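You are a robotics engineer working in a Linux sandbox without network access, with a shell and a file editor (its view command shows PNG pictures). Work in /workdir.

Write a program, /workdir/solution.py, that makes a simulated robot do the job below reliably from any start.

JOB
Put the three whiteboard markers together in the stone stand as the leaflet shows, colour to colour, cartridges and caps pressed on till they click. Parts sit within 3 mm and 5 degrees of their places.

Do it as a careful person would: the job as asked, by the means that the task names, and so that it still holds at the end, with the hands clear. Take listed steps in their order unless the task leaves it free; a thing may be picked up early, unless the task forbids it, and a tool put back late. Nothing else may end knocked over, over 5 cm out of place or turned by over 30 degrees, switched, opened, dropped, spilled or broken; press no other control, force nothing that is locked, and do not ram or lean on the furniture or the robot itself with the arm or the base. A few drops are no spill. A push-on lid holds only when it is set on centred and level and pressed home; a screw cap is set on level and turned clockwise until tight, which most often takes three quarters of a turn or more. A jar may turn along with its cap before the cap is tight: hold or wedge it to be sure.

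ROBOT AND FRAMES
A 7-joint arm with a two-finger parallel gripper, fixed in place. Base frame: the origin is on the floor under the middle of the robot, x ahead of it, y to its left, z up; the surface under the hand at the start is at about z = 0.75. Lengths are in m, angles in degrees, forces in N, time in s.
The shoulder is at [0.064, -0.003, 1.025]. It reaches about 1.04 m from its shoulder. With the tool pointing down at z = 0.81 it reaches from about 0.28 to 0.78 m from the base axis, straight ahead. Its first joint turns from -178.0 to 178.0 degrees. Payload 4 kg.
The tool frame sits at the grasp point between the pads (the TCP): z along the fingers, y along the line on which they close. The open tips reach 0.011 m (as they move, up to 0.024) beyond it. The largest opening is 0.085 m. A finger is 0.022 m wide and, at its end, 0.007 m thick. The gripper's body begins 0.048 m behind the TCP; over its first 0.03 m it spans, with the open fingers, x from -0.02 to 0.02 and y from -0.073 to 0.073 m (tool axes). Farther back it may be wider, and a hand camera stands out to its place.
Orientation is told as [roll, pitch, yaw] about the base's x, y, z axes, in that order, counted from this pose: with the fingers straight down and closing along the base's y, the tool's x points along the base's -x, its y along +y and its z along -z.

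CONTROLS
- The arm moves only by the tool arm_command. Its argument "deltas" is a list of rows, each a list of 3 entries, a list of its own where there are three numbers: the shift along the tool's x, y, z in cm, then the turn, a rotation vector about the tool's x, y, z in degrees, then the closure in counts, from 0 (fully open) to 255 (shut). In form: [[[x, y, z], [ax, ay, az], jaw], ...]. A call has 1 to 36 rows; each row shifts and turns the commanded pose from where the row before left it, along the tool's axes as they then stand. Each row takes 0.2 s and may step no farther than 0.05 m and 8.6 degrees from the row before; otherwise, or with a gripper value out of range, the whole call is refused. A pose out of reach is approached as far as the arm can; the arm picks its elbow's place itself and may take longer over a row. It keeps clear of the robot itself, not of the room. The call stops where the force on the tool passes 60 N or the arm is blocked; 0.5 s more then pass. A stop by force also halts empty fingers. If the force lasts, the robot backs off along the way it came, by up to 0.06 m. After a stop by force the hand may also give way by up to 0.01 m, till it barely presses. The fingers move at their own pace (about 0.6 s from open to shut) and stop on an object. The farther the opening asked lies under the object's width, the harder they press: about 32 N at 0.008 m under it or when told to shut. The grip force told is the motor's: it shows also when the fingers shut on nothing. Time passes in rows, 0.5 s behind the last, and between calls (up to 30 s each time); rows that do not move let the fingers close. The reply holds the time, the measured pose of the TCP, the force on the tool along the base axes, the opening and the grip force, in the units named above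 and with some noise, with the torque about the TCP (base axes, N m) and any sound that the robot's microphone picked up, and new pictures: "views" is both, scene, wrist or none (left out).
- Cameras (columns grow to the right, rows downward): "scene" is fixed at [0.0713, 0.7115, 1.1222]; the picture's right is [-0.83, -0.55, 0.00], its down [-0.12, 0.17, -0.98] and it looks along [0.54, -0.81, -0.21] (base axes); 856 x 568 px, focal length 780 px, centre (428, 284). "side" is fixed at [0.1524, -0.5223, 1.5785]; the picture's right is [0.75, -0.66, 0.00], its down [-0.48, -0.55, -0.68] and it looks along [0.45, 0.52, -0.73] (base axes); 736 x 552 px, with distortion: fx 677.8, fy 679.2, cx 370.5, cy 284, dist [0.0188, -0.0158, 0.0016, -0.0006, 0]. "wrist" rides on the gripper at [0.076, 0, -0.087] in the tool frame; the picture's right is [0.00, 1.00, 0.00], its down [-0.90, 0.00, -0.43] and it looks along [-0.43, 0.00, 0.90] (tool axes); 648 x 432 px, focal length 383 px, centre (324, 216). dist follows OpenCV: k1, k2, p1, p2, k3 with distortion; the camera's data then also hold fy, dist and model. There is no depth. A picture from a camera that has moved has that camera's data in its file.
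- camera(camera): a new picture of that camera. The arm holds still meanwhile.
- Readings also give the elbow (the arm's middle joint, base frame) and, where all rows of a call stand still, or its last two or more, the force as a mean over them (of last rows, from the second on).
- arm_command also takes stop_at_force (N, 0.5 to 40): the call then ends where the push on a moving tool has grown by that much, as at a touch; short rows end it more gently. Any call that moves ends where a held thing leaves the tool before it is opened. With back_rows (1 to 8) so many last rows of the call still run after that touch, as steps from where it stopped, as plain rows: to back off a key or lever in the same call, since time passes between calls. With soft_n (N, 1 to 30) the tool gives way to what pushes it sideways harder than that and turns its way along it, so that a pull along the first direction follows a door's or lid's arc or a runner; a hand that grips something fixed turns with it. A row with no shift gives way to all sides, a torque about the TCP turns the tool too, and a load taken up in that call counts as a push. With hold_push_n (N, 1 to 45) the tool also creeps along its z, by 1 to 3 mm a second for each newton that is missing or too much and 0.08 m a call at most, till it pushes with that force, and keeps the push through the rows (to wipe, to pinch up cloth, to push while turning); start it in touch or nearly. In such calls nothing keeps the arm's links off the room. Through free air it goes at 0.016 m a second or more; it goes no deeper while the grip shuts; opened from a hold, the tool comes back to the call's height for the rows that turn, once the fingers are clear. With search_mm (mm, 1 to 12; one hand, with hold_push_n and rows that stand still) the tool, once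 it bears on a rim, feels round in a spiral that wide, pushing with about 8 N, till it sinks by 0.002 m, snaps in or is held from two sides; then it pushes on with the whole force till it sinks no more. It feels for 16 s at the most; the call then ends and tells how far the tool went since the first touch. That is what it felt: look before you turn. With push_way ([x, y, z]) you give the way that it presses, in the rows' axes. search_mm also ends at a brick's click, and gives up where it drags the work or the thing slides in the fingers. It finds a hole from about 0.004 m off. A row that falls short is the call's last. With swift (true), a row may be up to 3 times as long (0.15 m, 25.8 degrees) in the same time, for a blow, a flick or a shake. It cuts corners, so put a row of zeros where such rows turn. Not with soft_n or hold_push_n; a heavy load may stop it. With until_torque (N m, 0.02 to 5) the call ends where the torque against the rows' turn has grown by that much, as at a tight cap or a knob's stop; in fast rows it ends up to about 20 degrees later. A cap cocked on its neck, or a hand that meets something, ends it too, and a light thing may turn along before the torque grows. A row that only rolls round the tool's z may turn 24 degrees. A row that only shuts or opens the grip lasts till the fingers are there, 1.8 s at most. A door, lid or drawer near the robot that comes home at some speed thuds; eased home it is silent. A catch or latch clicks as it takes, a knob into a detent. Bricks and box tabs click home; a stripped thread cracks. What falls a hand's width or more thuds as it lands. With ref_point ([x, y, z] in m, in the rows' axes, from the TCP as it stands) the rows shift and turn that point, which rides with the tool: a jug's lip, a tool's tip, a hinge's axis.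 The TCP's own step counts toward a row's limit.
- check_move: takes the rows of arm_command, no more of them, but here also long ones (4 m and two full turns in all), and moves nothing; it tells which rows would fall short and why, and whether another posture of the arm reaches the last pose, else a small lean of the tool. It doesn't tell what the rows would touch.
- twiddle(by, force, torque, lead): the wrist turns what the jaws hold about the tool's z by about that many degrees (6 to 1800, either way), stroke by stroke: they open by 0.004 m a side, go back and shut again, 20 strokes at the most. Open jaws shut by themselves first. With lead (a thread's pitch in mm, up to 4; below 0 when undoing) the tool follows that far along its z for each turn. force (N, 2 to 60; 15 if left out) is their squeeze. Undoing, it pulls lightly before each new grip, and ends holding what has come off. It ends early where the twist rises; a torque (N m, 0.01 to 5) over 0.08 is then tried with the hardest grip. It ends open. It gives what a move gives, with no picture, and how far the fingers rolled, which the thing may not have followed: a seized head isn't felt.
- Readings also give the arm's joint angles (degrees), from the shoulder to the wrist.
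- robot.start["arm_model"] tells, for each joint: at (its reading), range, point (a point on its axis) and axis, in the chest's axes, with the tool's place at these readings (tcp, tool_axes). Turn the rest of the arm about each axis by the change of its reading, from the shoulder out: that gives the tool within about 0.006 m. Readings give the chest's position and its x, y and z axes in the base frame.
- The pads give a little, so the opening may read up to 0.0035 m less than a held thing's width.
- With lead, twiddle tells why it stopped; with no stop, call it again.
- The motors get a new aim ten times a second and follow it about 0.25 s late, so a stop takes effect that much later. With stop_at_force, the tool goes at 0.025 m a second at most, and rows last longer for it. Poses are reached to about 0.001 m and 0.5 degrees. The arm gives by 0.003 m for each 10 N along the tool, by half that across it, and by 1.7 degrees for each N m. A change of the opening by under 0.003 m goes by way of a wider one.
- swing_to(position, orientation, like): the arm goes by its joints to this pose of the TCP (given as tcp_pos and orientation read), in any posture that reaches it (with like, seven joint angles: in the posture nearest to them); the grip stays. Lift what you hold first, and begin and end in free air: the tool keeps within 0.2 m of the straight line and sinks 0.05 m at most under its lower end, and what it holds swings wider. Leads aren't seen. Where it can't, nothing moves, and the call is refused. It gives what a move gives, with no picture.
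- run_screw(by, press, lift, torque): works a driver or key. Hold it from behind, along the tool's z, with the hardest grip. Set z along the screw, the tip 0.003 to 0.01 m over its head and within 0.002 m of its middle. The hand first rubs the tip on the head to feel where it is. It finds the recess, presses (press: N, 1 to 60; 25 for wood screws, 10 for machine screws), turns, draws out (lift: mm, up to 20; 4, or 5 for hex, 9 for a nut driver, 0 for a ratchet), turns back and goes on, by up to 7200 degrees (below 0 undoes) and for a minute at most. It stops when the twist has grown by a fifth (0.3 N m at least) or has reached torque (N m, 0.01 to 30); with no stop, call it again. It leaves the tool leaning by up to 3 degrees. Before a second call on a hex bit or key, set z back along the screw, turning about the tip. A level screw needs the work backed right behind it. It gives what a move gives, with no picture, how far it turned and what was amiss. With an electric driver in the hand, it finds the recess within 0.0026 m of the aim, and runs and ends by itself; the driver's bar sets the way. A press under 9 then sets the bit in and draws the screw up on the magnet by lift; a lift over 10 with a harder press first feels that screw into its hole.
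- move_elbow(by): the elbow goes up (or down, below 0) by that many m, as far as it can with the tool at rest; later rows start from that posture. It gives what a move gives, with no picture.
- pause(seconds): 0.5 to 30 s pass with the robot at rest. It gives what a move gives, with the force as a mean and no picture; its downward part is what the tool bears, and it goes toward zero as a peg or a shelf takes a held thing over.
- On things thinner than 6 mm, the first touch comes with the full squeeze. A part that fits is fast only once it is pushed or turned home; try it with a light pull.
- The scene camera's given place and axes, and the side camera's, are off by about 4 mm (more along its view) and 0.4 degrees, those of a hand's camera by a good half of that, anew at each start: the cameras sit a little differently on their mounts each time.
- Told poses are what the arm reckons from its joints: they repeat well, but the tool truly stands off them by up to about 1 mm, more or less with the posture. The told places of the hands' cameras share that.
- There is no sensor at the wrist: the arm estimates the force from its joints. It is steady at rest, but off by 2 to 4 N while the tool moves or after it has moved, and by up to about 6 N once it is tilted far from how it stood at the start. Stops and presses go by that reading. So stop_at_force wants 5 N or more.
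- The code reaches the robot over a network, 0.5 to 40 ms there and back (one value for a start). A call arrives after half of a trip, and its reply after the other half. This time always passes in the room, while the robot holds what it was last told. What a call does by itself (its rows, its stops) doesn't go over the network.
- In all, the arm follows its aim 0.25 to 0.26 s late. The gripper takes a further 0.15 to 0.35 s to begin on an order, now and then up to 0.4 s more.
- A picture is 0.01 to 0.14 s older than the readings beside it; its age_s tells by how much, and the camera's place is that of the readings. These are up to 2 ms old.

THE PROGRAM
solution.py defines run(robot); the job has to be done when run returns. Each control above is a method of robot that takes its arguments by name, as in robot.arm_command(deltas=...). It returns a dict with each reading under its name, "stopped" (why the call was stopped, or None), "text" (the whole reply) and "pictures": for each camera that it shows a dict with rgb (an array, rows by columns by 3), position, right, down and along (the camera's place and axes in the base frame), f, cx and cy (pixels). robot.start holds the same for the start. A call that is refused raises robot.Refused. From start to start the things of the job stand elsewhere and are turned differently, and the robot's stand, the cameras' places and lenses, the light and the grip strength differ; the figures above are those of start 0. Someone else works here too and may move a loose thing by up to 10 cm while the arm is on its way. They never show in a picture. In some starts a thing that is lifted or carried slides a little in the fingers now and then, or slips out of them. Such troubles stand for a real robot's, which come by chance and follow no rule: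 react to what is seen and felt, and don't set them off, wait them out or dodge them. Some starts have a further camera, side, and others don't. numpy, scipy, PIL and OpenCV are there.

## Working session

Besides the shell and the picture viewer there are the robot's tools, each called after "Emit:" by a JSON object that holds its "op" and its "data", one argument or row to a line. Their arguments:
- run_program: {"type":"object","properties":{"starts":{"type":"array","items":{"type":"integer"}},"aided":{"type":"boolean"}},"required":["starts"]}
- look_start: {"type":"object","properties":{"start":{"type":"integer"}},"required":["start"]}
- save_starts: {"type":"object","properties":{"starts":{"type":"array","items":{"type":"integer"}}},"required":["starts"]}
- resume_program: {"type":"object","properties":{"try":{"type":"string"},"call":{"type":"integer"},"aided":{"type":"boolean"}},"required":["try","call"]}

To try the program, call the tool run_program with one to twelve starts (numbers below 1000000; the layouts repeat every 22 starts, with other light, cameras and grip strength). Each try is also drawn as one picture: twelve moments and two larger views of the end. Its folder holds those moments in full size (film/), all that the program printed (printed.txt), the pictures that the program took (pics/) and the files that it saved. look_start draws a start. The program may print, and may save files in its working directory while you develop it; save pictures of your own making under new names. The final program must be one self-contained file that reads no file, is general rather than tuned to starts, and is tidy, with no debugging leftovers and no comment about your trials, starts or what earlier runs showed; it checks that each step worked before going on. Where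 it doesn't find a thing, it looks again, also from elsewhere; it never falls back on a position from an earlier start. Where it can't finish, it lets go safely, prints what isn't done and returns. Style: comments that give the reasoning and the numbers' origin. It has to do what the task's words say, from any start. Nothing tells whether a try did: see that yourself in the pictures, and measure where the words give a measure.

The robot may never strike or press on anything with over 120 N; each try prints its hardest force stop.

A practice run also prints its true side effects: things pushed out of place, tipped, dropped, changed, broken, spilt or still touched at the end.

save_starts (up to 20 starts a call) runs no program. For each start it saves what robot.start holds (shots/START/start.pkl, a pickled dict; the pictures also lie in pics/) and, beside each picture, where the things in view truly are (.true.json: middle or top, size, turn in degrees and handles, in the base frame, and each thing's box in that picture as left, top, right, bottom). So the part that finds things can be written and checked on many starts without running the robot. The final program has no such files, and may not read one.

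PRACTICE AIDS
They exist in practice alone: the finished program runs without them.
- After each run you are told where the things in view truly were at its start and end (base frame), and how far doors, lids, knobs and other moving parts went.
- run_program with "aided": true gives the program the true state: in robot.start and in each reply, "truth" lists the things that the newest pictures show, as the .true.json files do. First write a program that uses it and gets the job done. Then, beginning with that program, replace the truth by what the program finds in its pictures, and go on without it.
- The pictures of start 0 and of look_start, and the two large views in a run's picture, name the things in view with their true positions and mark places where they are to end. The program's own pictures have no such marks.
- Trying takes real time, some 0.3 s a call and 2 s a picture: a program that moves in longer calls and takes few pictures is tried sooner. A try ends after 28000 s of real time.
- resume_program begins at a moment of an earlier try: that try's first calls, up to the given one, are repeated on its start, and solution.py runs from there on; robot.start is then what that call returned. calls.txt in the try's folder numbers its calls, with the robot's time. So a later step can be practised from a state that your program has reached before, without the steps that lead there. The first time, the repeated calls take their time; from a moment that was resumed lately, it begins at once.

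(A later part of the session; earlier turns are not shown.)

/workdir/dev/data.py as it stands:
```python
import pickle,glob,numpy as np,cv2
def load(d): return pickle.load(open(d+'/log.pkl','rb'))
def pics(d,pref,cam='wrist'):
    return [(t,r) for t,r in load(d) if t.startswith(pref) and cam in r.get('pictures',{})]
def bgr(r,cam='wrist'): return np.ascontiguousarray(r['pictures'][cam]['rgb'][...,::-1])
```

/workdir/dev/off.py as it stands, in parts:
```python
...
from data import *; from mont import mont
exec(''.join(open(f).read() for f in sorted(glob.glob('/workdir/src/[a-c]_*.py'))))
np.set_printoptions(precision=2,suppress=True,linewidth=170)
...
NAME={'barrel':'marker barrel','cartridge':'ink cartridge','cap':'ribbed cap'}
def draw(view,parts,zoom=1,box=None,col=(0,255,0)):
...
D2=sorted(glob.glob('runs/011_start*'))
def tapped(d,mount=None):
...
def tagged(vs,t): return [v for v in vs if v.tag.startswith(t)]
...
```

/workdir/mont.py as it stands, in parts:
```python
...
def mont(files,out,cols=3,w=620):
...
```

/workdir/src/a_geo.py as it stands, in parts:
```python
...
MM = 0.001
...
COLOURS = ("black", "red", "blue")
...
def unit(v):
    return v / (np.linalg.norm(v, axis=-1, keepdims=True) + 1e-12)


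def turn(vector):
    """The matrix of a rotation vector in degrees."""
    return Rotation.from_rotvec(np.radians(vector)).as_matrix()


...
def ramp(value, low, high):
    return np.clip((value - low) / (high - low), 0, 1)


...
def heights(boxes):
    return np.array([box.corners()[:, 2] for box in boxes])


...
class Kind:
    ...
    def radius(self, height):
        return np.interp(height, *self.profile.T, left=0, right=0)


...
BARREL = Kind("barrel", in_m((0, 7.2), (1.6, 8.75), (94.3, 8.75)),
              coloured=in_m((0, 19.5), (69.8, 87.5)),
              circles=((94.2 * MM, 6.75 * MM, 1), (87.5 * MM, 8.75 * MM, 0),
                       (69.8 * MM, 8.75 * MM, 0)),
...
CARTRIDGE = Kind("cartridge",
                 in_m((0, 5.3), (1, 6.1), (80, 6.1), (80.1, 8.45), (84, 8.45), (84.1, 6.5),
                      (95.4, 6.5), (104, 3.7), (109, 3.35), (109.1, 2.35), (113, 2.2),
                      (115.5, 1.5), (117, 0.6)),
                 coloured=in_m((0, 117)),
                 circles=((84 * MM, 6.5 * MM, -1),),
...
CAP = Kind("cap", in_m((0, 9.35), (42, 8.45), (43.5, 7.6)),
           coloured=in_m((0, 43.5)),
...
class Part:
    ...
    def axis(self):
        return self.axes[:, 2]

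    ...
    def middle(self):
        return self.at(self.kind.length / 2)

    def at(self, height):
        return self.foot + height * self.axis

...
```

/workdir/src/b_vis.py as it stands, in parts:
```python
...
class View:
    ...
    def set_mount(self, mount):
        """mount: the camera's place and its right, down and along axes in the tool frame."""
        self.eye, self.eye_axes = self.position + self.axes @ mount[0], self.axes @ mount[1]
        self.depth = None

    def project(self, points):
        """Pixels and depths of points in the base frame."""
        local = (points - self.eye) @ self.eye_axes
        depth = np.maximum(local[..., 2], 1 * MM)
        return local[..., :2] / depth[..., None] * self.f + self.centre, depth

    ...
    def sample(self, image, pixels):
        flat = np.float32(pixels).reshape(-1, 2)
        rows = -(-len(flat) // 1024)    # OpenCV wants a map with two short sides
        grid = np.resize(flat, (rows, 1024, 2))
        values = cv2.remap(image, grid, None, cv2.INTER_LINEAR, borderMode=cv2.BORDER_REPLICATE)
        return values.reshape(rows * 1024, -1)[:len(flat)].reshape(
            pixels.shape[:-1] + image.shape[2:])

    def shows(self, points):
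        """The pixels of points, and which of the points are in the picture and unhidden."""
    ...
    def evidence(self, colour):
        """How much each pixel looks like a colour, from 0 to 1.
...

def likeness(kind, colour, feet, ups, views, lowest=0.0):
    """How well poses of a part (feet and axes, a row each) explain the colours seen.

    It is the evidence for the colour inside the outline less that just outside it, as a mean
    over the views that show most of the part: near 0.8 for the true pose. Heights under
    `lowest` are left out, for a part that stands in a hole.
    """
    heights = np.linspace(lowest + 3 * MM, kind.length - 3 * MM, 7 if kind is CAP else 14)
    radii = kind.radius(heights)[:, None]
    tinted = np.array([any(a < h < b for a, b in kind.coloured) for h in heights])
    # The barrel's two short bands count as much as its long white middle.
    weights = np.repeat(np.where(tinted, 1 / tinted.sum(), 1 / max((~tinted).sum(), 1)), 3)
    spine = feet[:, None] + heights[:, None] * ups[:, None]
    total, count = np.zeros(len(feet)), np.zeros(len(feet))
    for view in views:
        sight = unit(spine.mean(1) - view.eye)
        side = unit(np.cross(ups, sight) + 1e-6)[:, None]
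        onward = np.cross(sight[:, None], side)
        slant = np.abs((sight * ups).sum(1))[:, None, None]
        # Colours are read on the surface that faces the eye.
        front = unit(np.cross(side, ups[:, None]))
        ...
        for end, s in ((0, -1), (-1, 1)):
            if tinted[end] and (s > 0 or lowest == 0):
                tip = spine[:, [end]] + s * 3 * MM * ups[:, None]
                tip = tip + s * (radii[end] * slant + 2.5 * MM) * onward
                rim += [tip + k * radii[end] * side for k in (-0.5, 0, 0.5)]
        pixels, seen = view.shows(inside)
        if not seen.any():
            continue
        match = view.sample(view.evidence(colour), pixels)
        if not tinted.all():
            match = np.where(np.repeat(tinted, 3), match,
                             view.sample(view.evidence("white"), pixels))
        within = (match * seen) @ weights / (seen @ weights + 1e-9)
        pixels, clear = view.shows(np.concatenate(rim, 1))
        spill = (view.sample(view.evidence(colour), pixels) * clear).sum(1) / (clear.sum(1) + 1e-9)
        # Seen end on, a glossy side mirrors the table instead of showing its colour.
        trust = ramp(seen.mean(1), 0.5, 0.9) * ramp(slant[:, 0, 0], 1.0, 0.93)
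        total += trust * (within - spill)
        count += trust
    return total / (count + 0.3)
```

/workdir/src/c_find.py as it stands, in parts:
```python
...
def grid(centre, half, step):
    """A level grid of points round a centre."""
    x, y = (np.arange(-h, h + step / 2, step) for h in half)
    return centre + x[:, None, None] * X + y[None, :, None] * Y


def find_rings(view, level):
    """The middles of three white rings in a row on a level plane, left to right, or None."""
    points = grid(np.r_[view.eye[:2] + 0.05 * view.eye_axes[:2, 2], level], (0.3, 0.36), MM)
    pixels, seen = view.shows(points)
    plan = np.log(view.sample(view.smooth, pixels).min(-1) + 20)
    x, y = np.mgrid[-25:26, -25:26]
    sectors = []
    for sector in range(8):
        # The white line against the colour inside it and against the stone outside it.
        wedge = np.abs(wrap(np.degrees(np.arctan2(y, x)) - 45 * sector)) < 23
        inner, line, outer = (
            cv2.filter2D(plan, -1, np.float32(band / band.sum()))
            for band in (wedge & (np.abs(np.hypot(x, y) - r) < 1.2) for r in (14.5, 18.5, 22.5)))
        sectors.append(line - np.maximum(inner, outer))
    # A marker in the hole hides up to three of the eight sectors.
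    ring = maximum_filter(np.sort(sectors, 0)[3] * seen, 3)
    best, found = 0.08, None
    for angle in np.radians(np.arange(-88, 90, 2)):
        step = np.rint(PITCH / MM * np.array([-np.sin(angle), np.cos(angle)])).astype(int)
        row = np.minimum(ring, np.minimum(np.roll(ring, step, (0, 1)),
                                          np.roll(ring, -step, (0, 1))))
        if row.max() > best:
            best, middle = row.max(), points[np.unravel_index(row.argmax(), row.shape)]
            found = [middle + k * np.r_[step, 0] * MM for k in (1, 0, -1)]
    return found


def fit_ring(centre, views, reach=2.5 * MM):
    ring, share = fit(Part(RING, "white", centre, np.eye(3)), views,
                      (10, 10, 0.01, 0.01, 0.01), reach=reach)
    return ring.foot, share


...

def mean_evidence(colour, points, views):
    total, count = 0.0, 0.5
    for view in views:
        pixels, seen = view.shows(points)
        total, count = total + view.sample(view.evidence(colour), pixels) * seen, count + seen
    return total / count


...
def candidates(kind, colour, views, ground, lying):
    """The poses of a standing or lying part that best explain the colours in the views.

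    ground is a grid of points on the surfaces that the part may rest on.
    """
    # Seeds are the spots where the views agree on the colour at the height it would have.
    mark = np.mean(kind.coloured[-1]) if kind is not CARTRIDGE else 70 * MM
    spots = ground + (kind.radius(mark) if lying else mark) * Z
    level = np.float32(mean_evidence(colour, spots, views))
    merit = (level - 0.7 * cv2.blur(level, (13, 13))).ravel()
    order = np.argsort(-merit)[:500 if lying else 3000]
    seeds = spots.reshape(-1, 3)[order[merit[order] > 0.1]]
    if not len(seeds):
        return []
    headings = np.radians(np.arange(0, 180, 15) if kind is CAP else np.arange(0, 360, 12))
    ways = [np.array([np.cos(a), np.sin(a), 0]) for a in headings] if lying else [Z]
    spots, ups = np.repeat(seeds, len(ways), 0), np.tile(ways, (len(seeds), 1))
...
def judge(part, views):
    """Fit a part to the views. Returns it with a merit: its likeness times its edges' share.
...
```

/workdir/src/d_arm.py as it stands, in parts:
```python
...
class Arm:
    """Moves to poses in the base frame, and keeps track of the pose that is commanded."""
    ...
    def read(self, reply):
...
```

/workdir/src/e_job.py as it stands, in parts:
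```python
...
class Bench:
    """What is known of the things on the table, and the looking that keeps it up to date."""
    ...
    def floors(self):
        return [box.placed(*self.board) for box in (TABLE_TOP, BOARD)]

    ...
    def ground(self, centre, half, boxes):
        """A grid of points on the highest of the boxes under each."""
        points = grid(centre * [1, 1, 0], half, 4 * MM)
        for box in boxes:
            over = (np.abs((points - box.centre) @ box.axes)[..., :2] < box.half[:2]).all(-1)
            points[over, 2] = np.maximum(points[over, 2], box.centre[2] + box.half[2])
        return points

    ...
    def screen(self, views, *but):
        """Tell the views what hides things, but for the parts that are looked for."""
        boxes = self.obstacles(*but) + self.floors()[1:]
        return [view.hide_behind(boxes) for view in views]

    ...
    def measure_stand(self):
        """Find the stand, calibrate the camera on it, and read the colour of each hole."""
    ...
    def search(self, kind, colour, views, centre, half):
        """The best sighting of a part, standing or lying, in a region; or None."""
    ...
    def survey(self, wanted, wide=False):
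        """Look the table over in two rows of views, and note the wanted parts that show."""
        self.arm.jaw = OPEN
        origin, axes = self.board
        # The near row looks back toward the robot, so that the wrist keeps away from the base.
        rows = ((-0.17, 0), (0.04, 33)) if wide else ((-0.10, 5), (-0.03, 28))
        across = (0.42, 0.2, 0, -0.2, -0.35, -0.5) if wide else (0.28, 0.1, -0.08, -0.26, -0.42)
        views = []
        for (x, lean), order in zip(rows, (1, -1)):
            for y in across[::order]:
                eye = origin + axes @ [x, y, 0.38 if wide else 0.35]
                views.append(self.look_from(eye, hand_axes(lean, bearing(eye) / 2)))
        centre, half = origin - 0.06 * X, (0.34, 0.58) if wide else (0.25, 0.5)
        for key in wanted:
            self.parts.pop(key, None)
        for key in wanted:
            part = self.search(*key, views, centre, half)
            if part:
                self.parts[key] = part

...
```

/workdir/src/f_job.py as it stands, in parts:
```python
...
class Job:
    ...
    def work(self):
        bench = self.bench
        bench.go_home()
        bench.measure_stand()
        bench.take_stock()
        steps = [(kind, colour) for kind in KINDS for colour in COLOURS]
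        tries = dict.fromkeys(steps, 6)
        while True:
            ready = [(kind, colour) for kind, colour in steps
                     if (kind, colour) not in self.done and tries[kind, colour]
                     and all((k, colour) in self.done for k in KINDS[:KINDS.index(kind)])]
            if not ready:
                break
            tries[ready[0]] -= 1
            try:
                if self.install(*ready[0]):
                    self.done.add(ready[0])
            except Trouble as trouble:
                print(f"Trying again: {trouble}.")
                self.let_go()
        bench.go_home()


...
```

Emit:
{"op": "run_program", "data": {
  "starts": [0],
  "aided": true
}}

```text
start 0: the program ran to its end; ended at 1540 s after 924 calls; force stops 0; side effects: none; picture: runs/012_start0/film.png
truly, at the start (base frame, m): black marker barrel middle [0.63, 0.195, 0.806], turned -90.0 degrees; red marker barrel middle [0.63, 0.14, 0.806], turned -90.0 degrees; blue marker barrel middle [0.63, 0.25, 0.806], turned -90.0 degrees; black ink cartridge middle [0.69, -0.29, 0.817], turned -90.0 degrees; black ribbed cap middle [0.624, -0.363, 0.772], turned -175.0 degrees; red ink cartridge middle [0.69, -0.18, 0.817], turned -90.0 degrees; red ribbed cap middle [0.583, -0.049, 0.781], turned -164.0 degrees; blue ink cartridge middle [0.69, -0.235, 0.817], turned -90.0 degrees; blue ribbed cap middle [0.526, 0.057, 0.781], turned 3.0 degrees; wooden bead middle [0.536, 0.358, 0.771], turned -90.0 degrees; wooden bead middle [0.545, 0.371, 0.771], turned 35.0 degrees; wooden bead middle [0.55, 0.351, 0.771], turned -65.0 degrees; wooden bead middle [0.55, 0.385, 0.771], turned 160.0 degrees; wooden bead middle [0.559, 0.364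, 0.771], turned 60.0 degrees; wooden bead middle [0.565, 0.344, 0.771], turned -40.0 degrees; wooden bead middle [0.564, 0.378, 0.771], turned -175.0 degrees
truly, at the end (base frame, m): black marker barrel middle [0.63, 0.195, 0.806], turned -90.0 degrees; red marker barrel middle [0.63, 0.14, 0.806], turned -90.0 degrees; blue marker barrel middle [0.63, 0.25, 0.806], turned -90.0 degrees; black ink cartridge middle [0.69, -0.29, 0.817], turned -90.0 degrees; black ribbed cap middle [0.624, -0.363, 0.772], turned -175.0 degrees; red ink cartridge middle [0.69, -0.18, 0.817], turned -90.0 degrees; red ribbed cap middle [0.583, -0.049, 0.781], turned -164.0 degrees; blue ink cartridge middle [0.69, -0.235, 0.817], turned -90.0 degrees; blue ribbed cap middle [0.526, 0.057, 0.781], turned 3.0 degrees; stone marker stand middle [0.65, -0.02, 0.78], turned -90.0 degrees; marker work board middle [0.65, -0.02, 0.768], turned -90.0 degrees; marker leaflet middle [0.902, -0.01, 0.883], turned -90.0 degrees
truly, parts that move: paper drawer slides from 0 (shut) to 300 (open) mm: 0 at the start, 0 to 0 on the way, 0 at the end; binder clip lever turns from 0 (shut) to 38 (open) degrees: -0 at the start, -0 to -0 on the way, -0 at the end; case lid turns from 0 (shut) to 170 (open) degrees: -0 at the start, -0 to -0 on the way, -0 at the end; upper notebook cover turns from 0 (shut) to 178 (open) degrees: -0 at the start, -0 to -0 on the way, -0 at the end; lower notebook cover turns from 0 (shut) to 178 (open) degrees: -0 at the start, -0 to -0 on the way, -0 at the end
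ng again: the red barrel is nowhere to be seen.
Trying again: the red barrel is nowhere to be seen.
Trying again: the red barrel is nowhere to be seen.
Trying again: the blue barrel is nowhere to be seen.
Trying again: the blue barrel is nowhere to be seen.
Trying again: the blue barrel is nowhere to be seen.
Trying again: the blue barrel is nowhere to be seen.
Trying again: the blue barrel is nowhere to be seen.
Trying again: the blue barrel is nowhere to be seen.
Not in place: black barrel, red barrel, blue barrel, black cartridge, red cartridge, blue cartridge, black cap, red cap, blue cap
```

```bash
cd /workdir; head -20 runs/012_start0/out.txt | cut -c1-260; du -sh runs; df -h /workdir | tail -1
```

```text
[17] mount [ 76.2  -1.4 -88.8] {'black': [651.1, 40.7, 801.9], 'red': [651.0, -19.3, 801.9], 'blue': [650.9, -79.3, 801.9]}
[37] survey False [('black', 'bar', 'MISSING'), ('red', 'bar', 'MISSING'), ('blue', 'bar', 'MISSING')]
[57] survey False [('black', 'bar', 'MISSING')]
[83] survey True [('black', 'bar', 'err[135.4 348.  -11.5] tilt3.3/0')]
[87] inspect black barrel merit 0.00 None None
Trying again: the black barrel is nowhere to be seen.
[92] inspect black barrel merit 0.00 None None
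  joints [50.0, 9.7, 60.1, 95.6, -14.4, 55.4, 13.5]
[98] unwind -> [-1.8, 7.0, -1.6, 94.3, 0.0, 53.7, 0.2]
[114] survey False [('black', 'bar', 'MISSING')]
[138] survey True [('black', 'bar', 'err[133.1 347.6  -4.9] tilt1.1/0')]
[142] inspect black barrel merit 0.00 None None
Trying again: the black barrel is nowhere to be seen.
[147] inspect black barrel merit 0.00 None None
[167] survey False [('black', 'bar', 'MISSING')]
  joints [53.1, 10.3, 64.6, 96.0, -16.3, 55.4, 15.5]
[194] unwind -> [-0.3, 6.9, 0.4, 94.5, -0.7, 53.5, 1.0]
[196] survey True [('black', 'bar', 'err[133.  345.7 -10. ] tilt1.7/0')]
[200] inspect black barrel merit 0.00 None None
Trying again: the black barrel is nowhere to be seen.
1.6G	runs
/dev/vda        252G  3.0G   79G   4% /
```

```bash
cd /workdir && python3 - <<'E'
import pickle
L=pickle.load(open('runs/012_start0/log.pkl','rb'))
pickle.dump(L[:90],open('runs/012_start0/log.pkl','wb'))
E
rm -rf runs/012_start0/pics
sed -i "s#src/\[a-c\]_#src/[a-z]_#" dev/off.py
cat >> dev/off.py <<'E'
class Replay:
    class Refused(Exception): pass
    def __init__(s,d):
        s.L=pickle.load(open(d+'/log.pkl','rb')); s.i=0; s.start=s.dec(s.L[0][1]); s.T={}
    def dec(s,r):
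        r=dict(r)
        if r.get('pictures'): r['pictures']={c:dict(p,rgb=cv2.imdecode(p['rgb'],1) if p['rgb'].ndim<3 else p['rgb']) for c,p in r['pictures'].items()}
        return r
    def __getattr__(s,n):
        def f(**k):
            s.i+=1
            while s.L[s.i][1]['call']!=n: s.i+=1
            r=s.dec(s.L[s.i][1])
            for t in r.get('truth',[]) or []: s.T[t['name']]=t
            return r
        return f
def bench_of(d):
    """a calibrated bench and all views of a recorded run"""
    vs,T=tapped(d); rp=Replay(d); b=Bench(Arm(rp)); q=[v for v in vs if v.tag in('measure_stand','find','cal')]
    it=iter(q[:9] if q[0].tag=='measure_stand' else q[:1]+q[1:3]+q[3:4]+q[5:]); b.look=lambda:next(it); b.travel=lambda *a:None; b.arm.is_wound_up=lambda:False
    b.measure_stand()
    for v in vs: v.set_mount(b.arm.mount); v.grey=b.grey; v.maps={}
    return b,vs,T
def true_part(T,kind,col):
    t=T[col+' '+NAME[kind.name]]; return Part(kind,col,np.array(t['centre'])-kind.length/2*Z,np.eye(3))
E
cat > dev/v1.py <<'E'
exec(open('dev/off.py').read())
b,al,T=bench_of('runs/012_start0'); vs=tagged(al,'survey')[:10]
ims=[]
for col in COLOURS:
    p=true_part(T,BARREL,col); b.screen(vs)
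    print(col,[round(likeness(BARREL,col,p.foot[None],p.axis[None],[v],.03)[0],2) for v in vs],judge(p,vs)[1])
    c=candidates(BARREL,col,vs,b.ground(b.board[0]-.06*X,(.25,.5),b.floors()),False); print([np.round((q.foot-p.foot)*1000) for q in c])
for v in (vs[0],vs[1],vs[2],vs[8],vs[9]):
    c=v.project(true_part(T,BARREL,'black').at(.07))[0]; ims.append(draw(v,[],2,(c,220,130)))
    e=np.zeros(v.rgb.shape); e[...,0]=v.evidence('red'); e[...,2]=v.evidence('blue'); e[...,1]=v.evidence('black'); e+=v.evidence('white')[...,None]*0.4
    v.rgb=np.clip(e,0,1)*255; ims.append(draw(v,[],2,(c,220,130)))
mont(ims[::2]+ims[1::2],'pics/a.png',5,400)
E
python3 dev/v1.py | sed 's/np.float64//g'
```

```text
black [(0.0), (0.0), (0.0), (0.0), (0.0), (0.0), (0.0), (0.0), (0.45), (0.29)] 0.3885907065246284
[array([ 176., -130.,   -5.]), array([ 174., -279.,   -4.]), array([ 168., -121.,    9.]), array([ 196., -298.,   -7.]), array([  18., -168.,    9.]), array([ 99., 155.,  -8.])]
red [(0.0), (0.0), (0.0), (0.0), (0.0), (0.0), (0.0), (0.52), (0.17), (0.62)] 0.4754090181006288
[array([ -1., 245., -13.]), array([ 193., -288.,   -8.]), array([   0., -145.,   14.]), array([  23., -555.,   -3.]), array([  61., -319.,   15.]), array([  19., -137.,   18.])]
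blue [(0.0), (0.0), (0.0), (0.0), (0.0), (0.0), (0.0), (0.0), (0.56), (0.03)] 0.5075708707042542
[array([-73., 175.,  -4.]), array([ 183., -133.,   -3.]), array([-89., 131.,  -5.]), array([   2., -354.,    4.]), array([  23., -303.,    5.]), array([  11., -305.,    8.])]
```

View /workdir/pics/a.png

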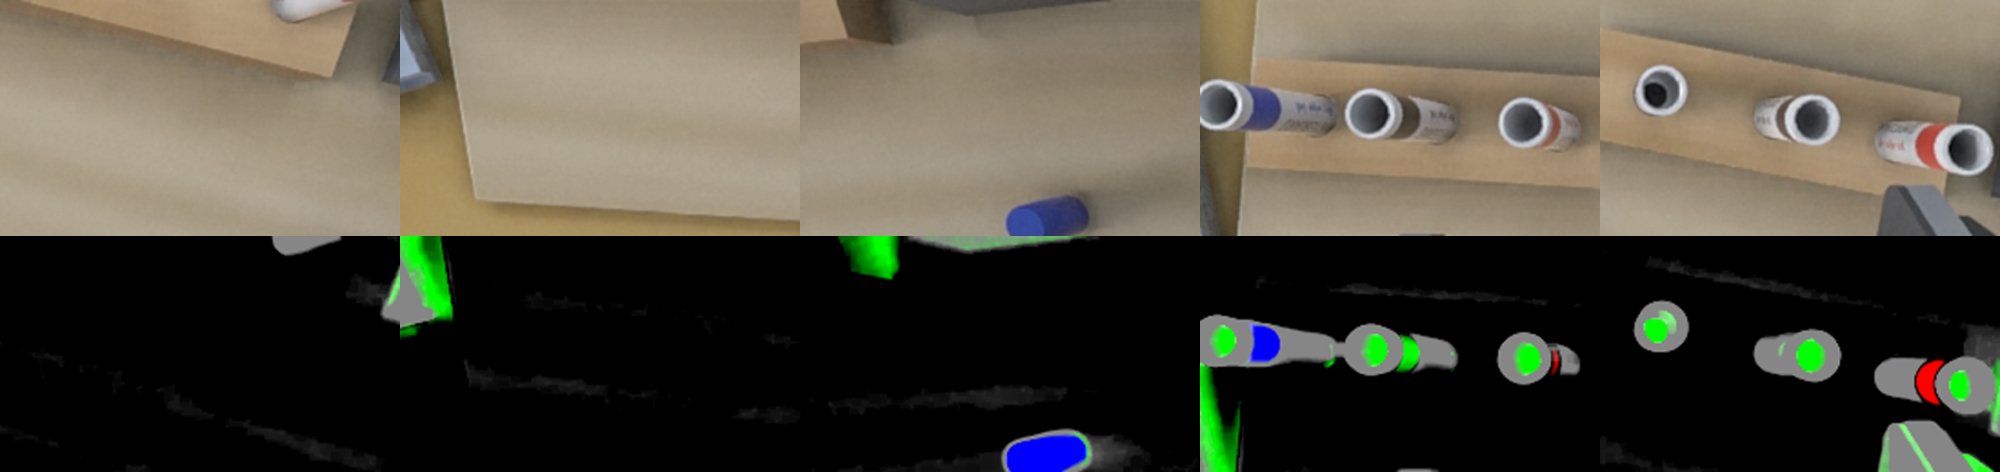

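```bash
cd /workdir && python3 - <<'E'
s=open('src/b_vis.py').read()
s=s.replace('''    # The barrel's two short bands count as much as its long white middle.
    weights = np.repeat(np.where(tinted, 1 / tinted.sum(), 1 / max((~tinted).sum(), 1)), 3)
''','')
a=s.index("        match = view.sample(view.evidence(colour), pixels)\n"); b=s.index("        # Seen end on, a glossy")
s=s[:a]+'''        inked = np.repeat(tinted, 3)
        within = mean_of(view.sample(view.evidence(colour), pixels), seen & inked)
        if not tinted.all():
            within *= 0.4 + 0.6 * mean_of(view.sample(view.evidence("white"), pixels), seen & ~inked)
        pixels, clear = view.shows(np.concatenate(rim, 1))
        spill = mean_of(view.sample(view.evidence(colour), pixels), clear)
'''+s[b:]
s=s.replace('''def likeness(''','''def mean_of(values, chosen):
    return (values * chosen).sum(-1) / (chosen.sum(-1) + 1e-9)


def likeness(''')
s=s.replace("""    heights = np.linspace(lowest + 3 * MM, kind.length - 3 * MM, 7 if kind is CAP else 14)
    radii = kind.radius(heights)[:, None]
    tinted = np.array([any(a < h < b for a, b in kind.coloured) for h in heights])
""","""    levels = np.arange(kind.length - 3 * MM, lowest + 2 * MM, -6 * MM)[::-1]
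    radii = kind.radius(levels)[:, None]
    tinted = np.array([any(a < h < b for a, b in kind.coloured) for h in levels])
""").replace("spine = feet[:, None] + heights[:, None] * ups[:, None]","spine = feet[:, None] + levels[:, None] * ups[:, None]")
s=s.replace("trust = ramp(seen.mean(1), 0.5, 0.9) * ramp(slant[:, 0, 0], 1.0, 0.93)","trust = ramp(seen[:, inked].mean(1), 0.5, 0.9) * ramp(slant[:, 0, 0], 0.99, 0.92)")
s=s.replace("    return total / (count + 0.3)\n","    return total / (count + 0.2)\n")
open('src/b_vis.py','w').write(s)
s=open('src/c_find.py').read()
s=s.replace('''def mean_evidence(colour, points, views):
    total, count = 0.0, 0.5
    for view in views:
        pixels, seen = view.shows(points)
''','''def mean_evidence(colour, points, views, radius=0.0):
    """The evidence for a colour at points, or on the near side of upright rods through them."""
    total, count = 0.0, 0.5
    for view in views:
        pixels, seen = view.shows(points + radius * unit((view.eye - points) * [1, 1, 0]))
''')
s=s.replace("mean_evidence(colour, spots, views))","mean_evidence(colour, spots, views, 0 if lying else kind.radius(mark)))")
open('src/c_find.py','w').write(s)
s=open('src/e_job.py').read()
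s=s.replace("across = (0.42, 0.2, 0, -0.2, -0.35, -0.5) if wide else (0.28, 0.1, -0.08, -0.26, -0.42)","across = np.linspace(0.45, -0.52, 7) if wide else np.linspace(0.33, -0.41, 6)")
open('src/e_job.py','w').write(s)
s=open('src/f_job.py').read()
s=s.replace("tries = dict.fromkeys(steps, 6)","tries = dict.fromkeys(steps, 3)")
open('src/f_job.py','w').write(s)
E
cat > dev/v2.py <<'E'
exec(open('dev/off.py').read())
for d in ['runs/012_start0']+D2:
    b,al,T=bench_of(d); vs=tagged(al,'survey')[:10]; t=time.time(); line=''
    for kind in (CARTRIDGE,BARREL,CAP):
        for col in COLOURS:
            p=b.search(kind,col,vs,b.board[0]-.06*X,(.25,.5)); tr=T[col+' '+NAME[kind.name]]
            if p: b.parts[p.key]=p; e=np.linalg.norm(p.middle-tr['centre'])*1000; line+=' %.2f'%judge(p,vs)[1]+('' if e<2.5 else '(err %.0f)'%e)
            else: line+=' NONE'
        line+=' |'
    b.screen(vs,*[(BARREL,c) for c in COLOURS])
    wrong=[judge(Part(BARREL,c2,true_part(T,BARREL,c).foot,np.eye(3)),vs)[1] for c in COLOURS for c2 in COLOURS if c!=c2]
    print(d[-3:],line,'wrong colour %.2f'%max(wrong),'%.0fs'%(time.time()-t))
E
python3 dev/v2.py
```

```text
rt0  0.56 0.60 0.57 | NONE 0.44 0.58 | 0.57 0.67 0.74 | wrong colour 0.00 26s
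rt2  0.58 0.62 0.60 | NONE 0.49 0.57 | 0.78 0.68 0.74 | wrong colour 0.00 28s
t26  0.65 0.62 0.59 | 0.46 0.56 0.68 | 0.85 0.79 0.81 | wrong colour 0.00 24s
rt3  0.64 0.61 0.61 | 0.44 0.49 0.66 | 0.59 0.74 0.79 | wrong colour 0.00 29s
t31  0.47 0.56 0.52 | 0.28(err 187) 0.33 0.50 | 0.53 0.67 0.62 | wrong colour 0.00 34s
t34  0.55 0.60 0.51 | 0.29(err 187) 0.40 0.66 | 0.74 0.67 0.71 | wrong colour 0.00 25s
t38  0.64 0.64 0.61 | NONE 0.50 0.65 | 0.88 0.75 0.78 | wrong colour 0.00 25s
rt7  0.64 0.61 0.60 | 0.44 0.58 0.69 | 0.87 0.67 0.84 | wrong colour 0.00 25s
rt8  0.55 0.63 0.59 | NONE 0.49 0.59 | 0.68 0.76 0.72 | wrong colour 0.00 28s
```

```bash
cd /workdir && python3 - <<'E'
s=open('src/c_find.py').read()
a=s.index("def find_rings("); b=s.index("    best, found = 0.08, None")
s=s[:a]+'''def ring_map(view, points, radius, spacing, rank):
    """How well each point of a level 1 mm grid does as the middle of a thin white ring.

    The ring is set against what lies `spacing` mm inside and outside it, in 16 directions.
    The `rank` worst of them do not count, as something may stand in front.
    """
    pixels, seen = view.shows(points)
    plan = np.log(view.sample(view.smooth, pixels).min(-1) + 20)
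    contrasts = []
    for angle in range(0, 360, 360 // 15):
        way = turn(angle * Z)[:2, 0]
        inner, line, outer = (np.roll(plan, np.rint(r * way).astype(int), (0, 1))
                              for r in (radius - spacing, radius, radius + spacing))
        contrasts.append(line - np.maximum(inner, outer))
    return np.partition(contrasts, rank, axis=0)[rank] * seen, seen


def find_rings(view, level):
    """The middles of three white rings in a row on a level plane, left to right, or None."""
    points = grid(np.r_[view.eye[:2] + 0.05 * view.eye_axes[:2, 2], level], (0.3, 0.36), MM)
    ring = maximum_filter(ring_map(view, points, 18.5, 4, 6)[0], 3)
'''+s[b:]
s=s.replace("in 16 directions","in 15 directions").replace("range(0, 360, 360 // 15)","range(0, 360, 24)")
s=s.replace('''def fit_ring(''','''def find_rims(views, centre, half):
    """The feet of standing barrels, from their white rims; centre is at the height of the feet."""
    points = grid(centre + BARREL.length * Z, half, MM)
    maps, seen = zip(*(ring_map(view, points, 7.7, 3.5, 7) for view in views))
    rim = np.sum(maps, 0) / (np.sum(seen, 0) + 1)
    peaks = np.argwhere((rim == maximum_filter(rim, 15)) & (rim > 0.03))
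    peaks = sorted(map(tuple, peaks), key=lambda peak: -rim[peak])[:6]
    return [points[peak] - BARREL.length * Z for peak in peaks]


def fit_ring(''')
open('src/c_find.py','w').write(s)
E
cat > dev/v2.py <<'E'
exec(open('dev/off.py').read())
for d in ['runs/012_start0']+D2:
    b,al,T=bench_of(d); vs=b.screen(tagged(al,'survey')[:10]); t=time.time(); line=''
    c=b.board[0]-.06*X+.009*Z; points=grid(c+BARREL.length*Z,(.25,.5),MM)
    maps, seen = zip(*(ring_map(view, points, 7.7, 3.5, 7) for view in vs)); rim = np.sum(maps, 0) / (np.sum(seen, 0) + 1)
    F=find_rims(vs,c,(.25,.5)); tr=np.array([true_part(T,BARREL,col).foot for col in COLOURS])
    P=grid(np.r_[al[0].eye[:2],.801],(.3,.36),MM); R=ring_map(al[0],P,18.5,4,6)[0]; pk=np.sort(R[(R==maximum_filter(R,15))])[::-1][:5]
    print(d[-3:],[(int(np.linalg.norm(tr-f,axis=1).min()*1000),round(float(rim[tuple(np.rint((f-points[0,0])[:2]*1000).astype(int))]),2)) for f in F],'%.0fs'%(time.time()-t),pk)
E
python3 dev/v2.py
```

```text
rt0 [(1, 0.48), (1, 0.46), (1, 0.46), (124, 0.1), (93, 0.08), (174, 0.07)] 4s [0.02 0.01 0.01 0.01 0.01]
rt2 [(0, 0.53), (0, 0.5), (0, 0.48), (125, 0.09), (195, 0.09), (179, 0.08)] 4s [0.02 0.01 0.01 0.01 0.01]
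t26 [(0, 0.51), (0, 0.48), (0, 0.48), (127, 0.1), (96, 0.07), (194, 0.06)] 4s [0.02 0.02 0.01 0.01 0.01]
rt3 [(1, 0.48), (1, 0.46), (1, 0.42), (126, 0.09), (196, 0.08), (97, 0.08)] 4s [0.68 0.58 0.54 0.03 0.02]
t31 [(1, 0.44), (0, 0.44), (1, 0.43), (116, 0.07), (194, 0.07), (127, 0.06)] 4s [0.61 0.61 0.56 0.01 0.01]
t34 [(0, 0.46), (0, 0.44), (0, 0.43), (127, 0.11), (146, 0.08), (195, 0.08)] 4s [0.57 0.04 0.03 0.02 0.02]
t38 [(0, 0.49), (0, 0.49), (0, 0.46), (127, 0.06), (13, 0.06), (194, 0.05)] 3s [0.7  0.63 0.01 0.01 0.01]
rt7 [(0, 0.46), (0, 0.45), (0, 0.42), (159, 0.11), (195, 0.09), (127, 0.09)] 4s [0.73 0.64 0.03 0.01 0.01]
rt8 [(1, 0.44), (1, 0.42), (0, 0.41), (126, 0.12), (196, 0.08), (153, 0.07)] 5s [0.66 0.04 0.01 0.01 0.01]
```

```bash
cd /workdir; ls; wc -l src/* dev/*; cat src/a_geo.py
```

```text
build.sh
dev
mont.py
pics
runs
shots
solution.py
src
start0
tab.py
  220 src/a_geo.py
  237 src/b_vis.py
  184 src/c_find.py
  144 src/d_arm.py
  286 src/e_job.py
  284 src/f_job.py
    5 dev/data.py
   50 dev/dbg.py
   29 dev/e1.py
   36 dev/e2.py
   28 dev/e3.py
   60 dev/e4.py
   11 dev/e5.py
   25 dev/e6.py
   53 dev/lib0.py
   79 dev/off.py
   22 dev/prof.py
   14 dev/slips.py
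   16 dev/tap.py
   12 dev/v1.py
    8 dev/v2.py
   40 dev/v3.py
 1843 total
"""Put three whiteboard markers together in their stone stand, colour to colour.

The wrist camera finds the stand by its three white rings, and the nine parts by their
colours and outlines. Barrels, cartridges and caps then go in, in the leaflet's order. Every
part is looked at just before it is gripped, in the fingers, and again once it is in place.

Lengths are in m and angles in degrees unless a name or a comment says otherwise. The sizes
of the kit and of the hand were measured in pictures.
"""
import itertools
from dataclasses import dataclass

import cv2
import numpy as np
from scipy.ndimage import maximum_filter
from scipy.optimize import least_squares
from scipy.spatial.transform import Rotation

MM = 0.001
X, Y, Z = np.eye(3)
COLOURS = ("black", "red", "blue")


class Trouble(Exception):
    """A step did not work; the text says what was seen or felt."""


# ---------------------------------------------------------------- geometry

def unit(v):
    return v / (np.linalg.norm(v, axis=-1, keepdims=True) + 1e-12)


def turn(vector):
    """The matrix of a rotation vector in degrees."""
    return Rotation.from_rotvec(np.radians(vector)).as_matrix()


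def turn_vector(matrix):
    return np.degrees(Rotation.from_matrix(matrix).as_rotvec())


def swing(a, b):
    """The shortest rotation vector that takes direction a to direction b."""
    normal = np.cross(a, b)
    return unit(normal) * np.degrees(np.arctan2(np.linalg.norm(normal), a @ b))


def bearing(v):
    return np.degrees(np.arctan2(v[1], v[0]))


def wrap(angle):
    return (angle + 180) % 360 - 180


def ramp(value, low, high):
    return np.clip((value - low) / (high - low), 0, 1)


def hand_axes(lean, heading=0.0):
    """Tool axes with the fingers leant from straight down toward the heading.

    The camera is on the side that they lean to. This keeps the last joint in the middle of
    its range, and at a lean of 25 the camera looks straight down.
    """
    return turn(heading * Z) @ turn(-lean * Y) @ np.diag([1.0, -1.0, -1.0])


@dataclass
class Box:
    centre: np.ndarray
    axes: np.ndarray
    half: np.ndarray

    @staticmethod
    def spanning(x, y, z):
        """An unturned box from its ranges in mm."""
        span = np.array([x, y, z]) * MM
        return Box(span.mean(1), np.eye(3), np.ptp(span, axis=1) / 2)

    def placed(self, origin, axes):
        return Box(origin + axes @ self.centre, axes @ self.axes, self.half)

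    def corners(self):
        signs = np.array(list(itertools.product((-1, 1), repeat=3)))
        return self.centre + (signs * self.half) @ self.axes.T


def clearance(these, those):
    """The least gap between two sets of boxes, by the separating-axis test.

    It never overstates the gap, and is below zero where two boxes overlap.
    """
    (ca, ra, ha), (cb, rb, hb) = (
        [np.array([getattr(b, k) for b in boxes]) for k in ("centre", "axes", "half")]
        for boxes in (these, those))
    ra, rb = np.broadcast_arrays(ra.transpose(0, 2, 1)[:, None], rb.transpose(0, 2, 1)[None])
    edges = np.cross(ra[:, :, :, None], rb[:, :, None]).reshape(*ra.shape[:2], 9, 3)
    ways = unit(np.concatenate([ra, rb, edges], axis=2))
    apart = np.abs(ways @ (ca[:, None] - cb[None])[..., None])
    apart -= np.abs(ways @ ra.swapaxes(2, 3)) @ ha[:, None, :, None]
    apart -= np.abs(ways @ rb.swapaxes(2, 3)) @ hb[None, :, :, None]
    return np.where(np.abs(ways).sum(-1) > 0.5, apart[..., 0], -1.0).max(2).min()


def heights(boxes):
    return np.array([box.corners()[:, 2] for box in boxes])


def tip_reach(gap):
    """How far the fingertips stand beyond the TCP: they swing on links 57 mm long."""
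    return np.sqrt((57 * MM) ** 2 - (gap / 2 - 5 * MM) ** 2) - 33 * MM


def hand_boxes(position, axes, gap):
    """The fingers, their links, the palm, the cameras and the wrist as boxes."""
    h, tip = gap / 2 / MM, tip_reach(gap) / MM
    spans = [((-20, 20), (-42, 42), (-80, -48)),
             ((-40, 40), (-42, 42), (-125, -78)),
             ((-54, -30), (-20, 20), (-124, -84)),
             ((30, 100), (-22, 22), (-122, -84)),
             ((35, 80), (-43, 43), (-165, -142)),
             ((-45, 45), (-45, 45), (-350, -125))]
    for s in (-1, 1):
        spans += [((-11, 11), (s * h, s * (h + 8)), (tip - 38, tip)),
                  ((-9, 9), (s * h, s * (h + 15)), (tip - 38, tip - 13)),
                  ((-14, 14), (s * (h + 2), s * (h + 27)), (tip - 52, tip - 30)),
                  ((-20, 20), (s * min(h + 2, 20), s * min(h + 48, 73)), (-85, tip - 48))]
    return [Box.spanning(*span).placed(position, axes) for span in spans]


# ---------------------------------------------------------------- the kit

@dataclass(eq=False)
class Kind:
    """A turned shape. Heights count from its foot, the end that is down in the marker."""
    name: str
    profile: np.ndarray    # rows of (height, radius)
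    coloured: tuple = ()   # the ranges of height that have the marker's colour
    circles: tuple = ()    # further edges: (height, radius, +1 if brighter outside, else -1)
    hold: float = 0.0      # how far down it the pads reach
    width: float = 0.0     # the gap that the fingers tell when they hold it there
    mouth: float = 0.0     # over the stand's top: the top of what it goes into or onto
    seat: float = 0.0      # over the stand's top: its foot, once it is home

    @property
    def length(self):
        return self.profile[-1, 0]

    def radius(self, height):
        return np.interp(height, *self.profile.T, left=0, right=0)


def in_m(*rows):
    return np.array(rows, float) * MM


# The white line round each hole of the stand.
RING = Kind("ring", in_m((0, 0)),
            circles=((0, 17.4 * MM, 1), (0, 19.65 * MM, -1)))
BARREL = Kind("barrel", in_m((0, 7.2), (1.6, 8.75), (94.3, 8.75)),
              coloured=in_m((0, 19.5), (69.8, 87.5)),
              circles=((94.2 * MM, 6.75 * MM, 1), (87.5 * MM, 8.75 * MM, 0),
                       (69.8 * MM, 8.75 * MM, 0)),
              hold=53 * MM, width=17.6 * MM, mouth=0.0, seat=-32 * MM)
CARTRIDGE = Kind("cartridge",
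                 in_m((0, 5.3), (1, 6.1), (80, 6.1), (80.1, 8.45), (84, 8.45), (84.1, 6.5),
                      (95.4, 6.5), (104, 3.7), (109, 3.35), (109.1, 2.35), (113, 2.2),
                      (115.5, 1.5), (117, 0.6)),
                 coloured=in_m((0, 117)),
                 circles=((84 * MM, 6.5 * MM, -1),),
                 hold=85 * MM, width=13.6 * MM, mouth=62 * MM, seat=-18 * MM)
CAP = Kind("cap", in_m((0, 9.35), (42, 8.45), (43.5, 7.6)),
           coloured=in_m((0, 43.5)),
           hold=14 * MM, width=18 * MM, mouth=99 * MM, seat=66 * MM)
KINDS = (BARREL, CARTRIDGE, CAP)


@dataclass(eq=False)
class Part:
    kind: Kind
    colour: str
    foot: np.ndarray
    axes: np.ndarray       # the third column runs from the foot to the top

    @property
    def axis(self):
        return self.axes[:, 2]

    @property
    def tilt(self):
        return np.linalg.norm(swing(Z, self.axis))

    @property
    def key(self):
        return self.kind, self.colour

    @property
    def middle(self):
        return self.at(self.kind.length / 2)

    def at(self, height):
        return self.foot + height * self.axis

    def placed(self, origin, axes):
        return Part(self.kind, self.colour, origin + axes @ self.foot, axes @ self.axes)

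    def seen_from(self, origin, axes):
        return self.placed(-axes.T @ origin, axes.T)

    def reversed(self):
        return Part(self.kind, self.colour, self.at(self.kind.length), self.axes * [1, -1, -1])

    def box(self):
        radius = self.kind.profile[:, 1].max()
        return Box(self.middle, self.axes, np.array([radius, radius, self.kind.length / 2]))

    def __str__(self):
        return f"{self.colour} {self.kind.name}"
```

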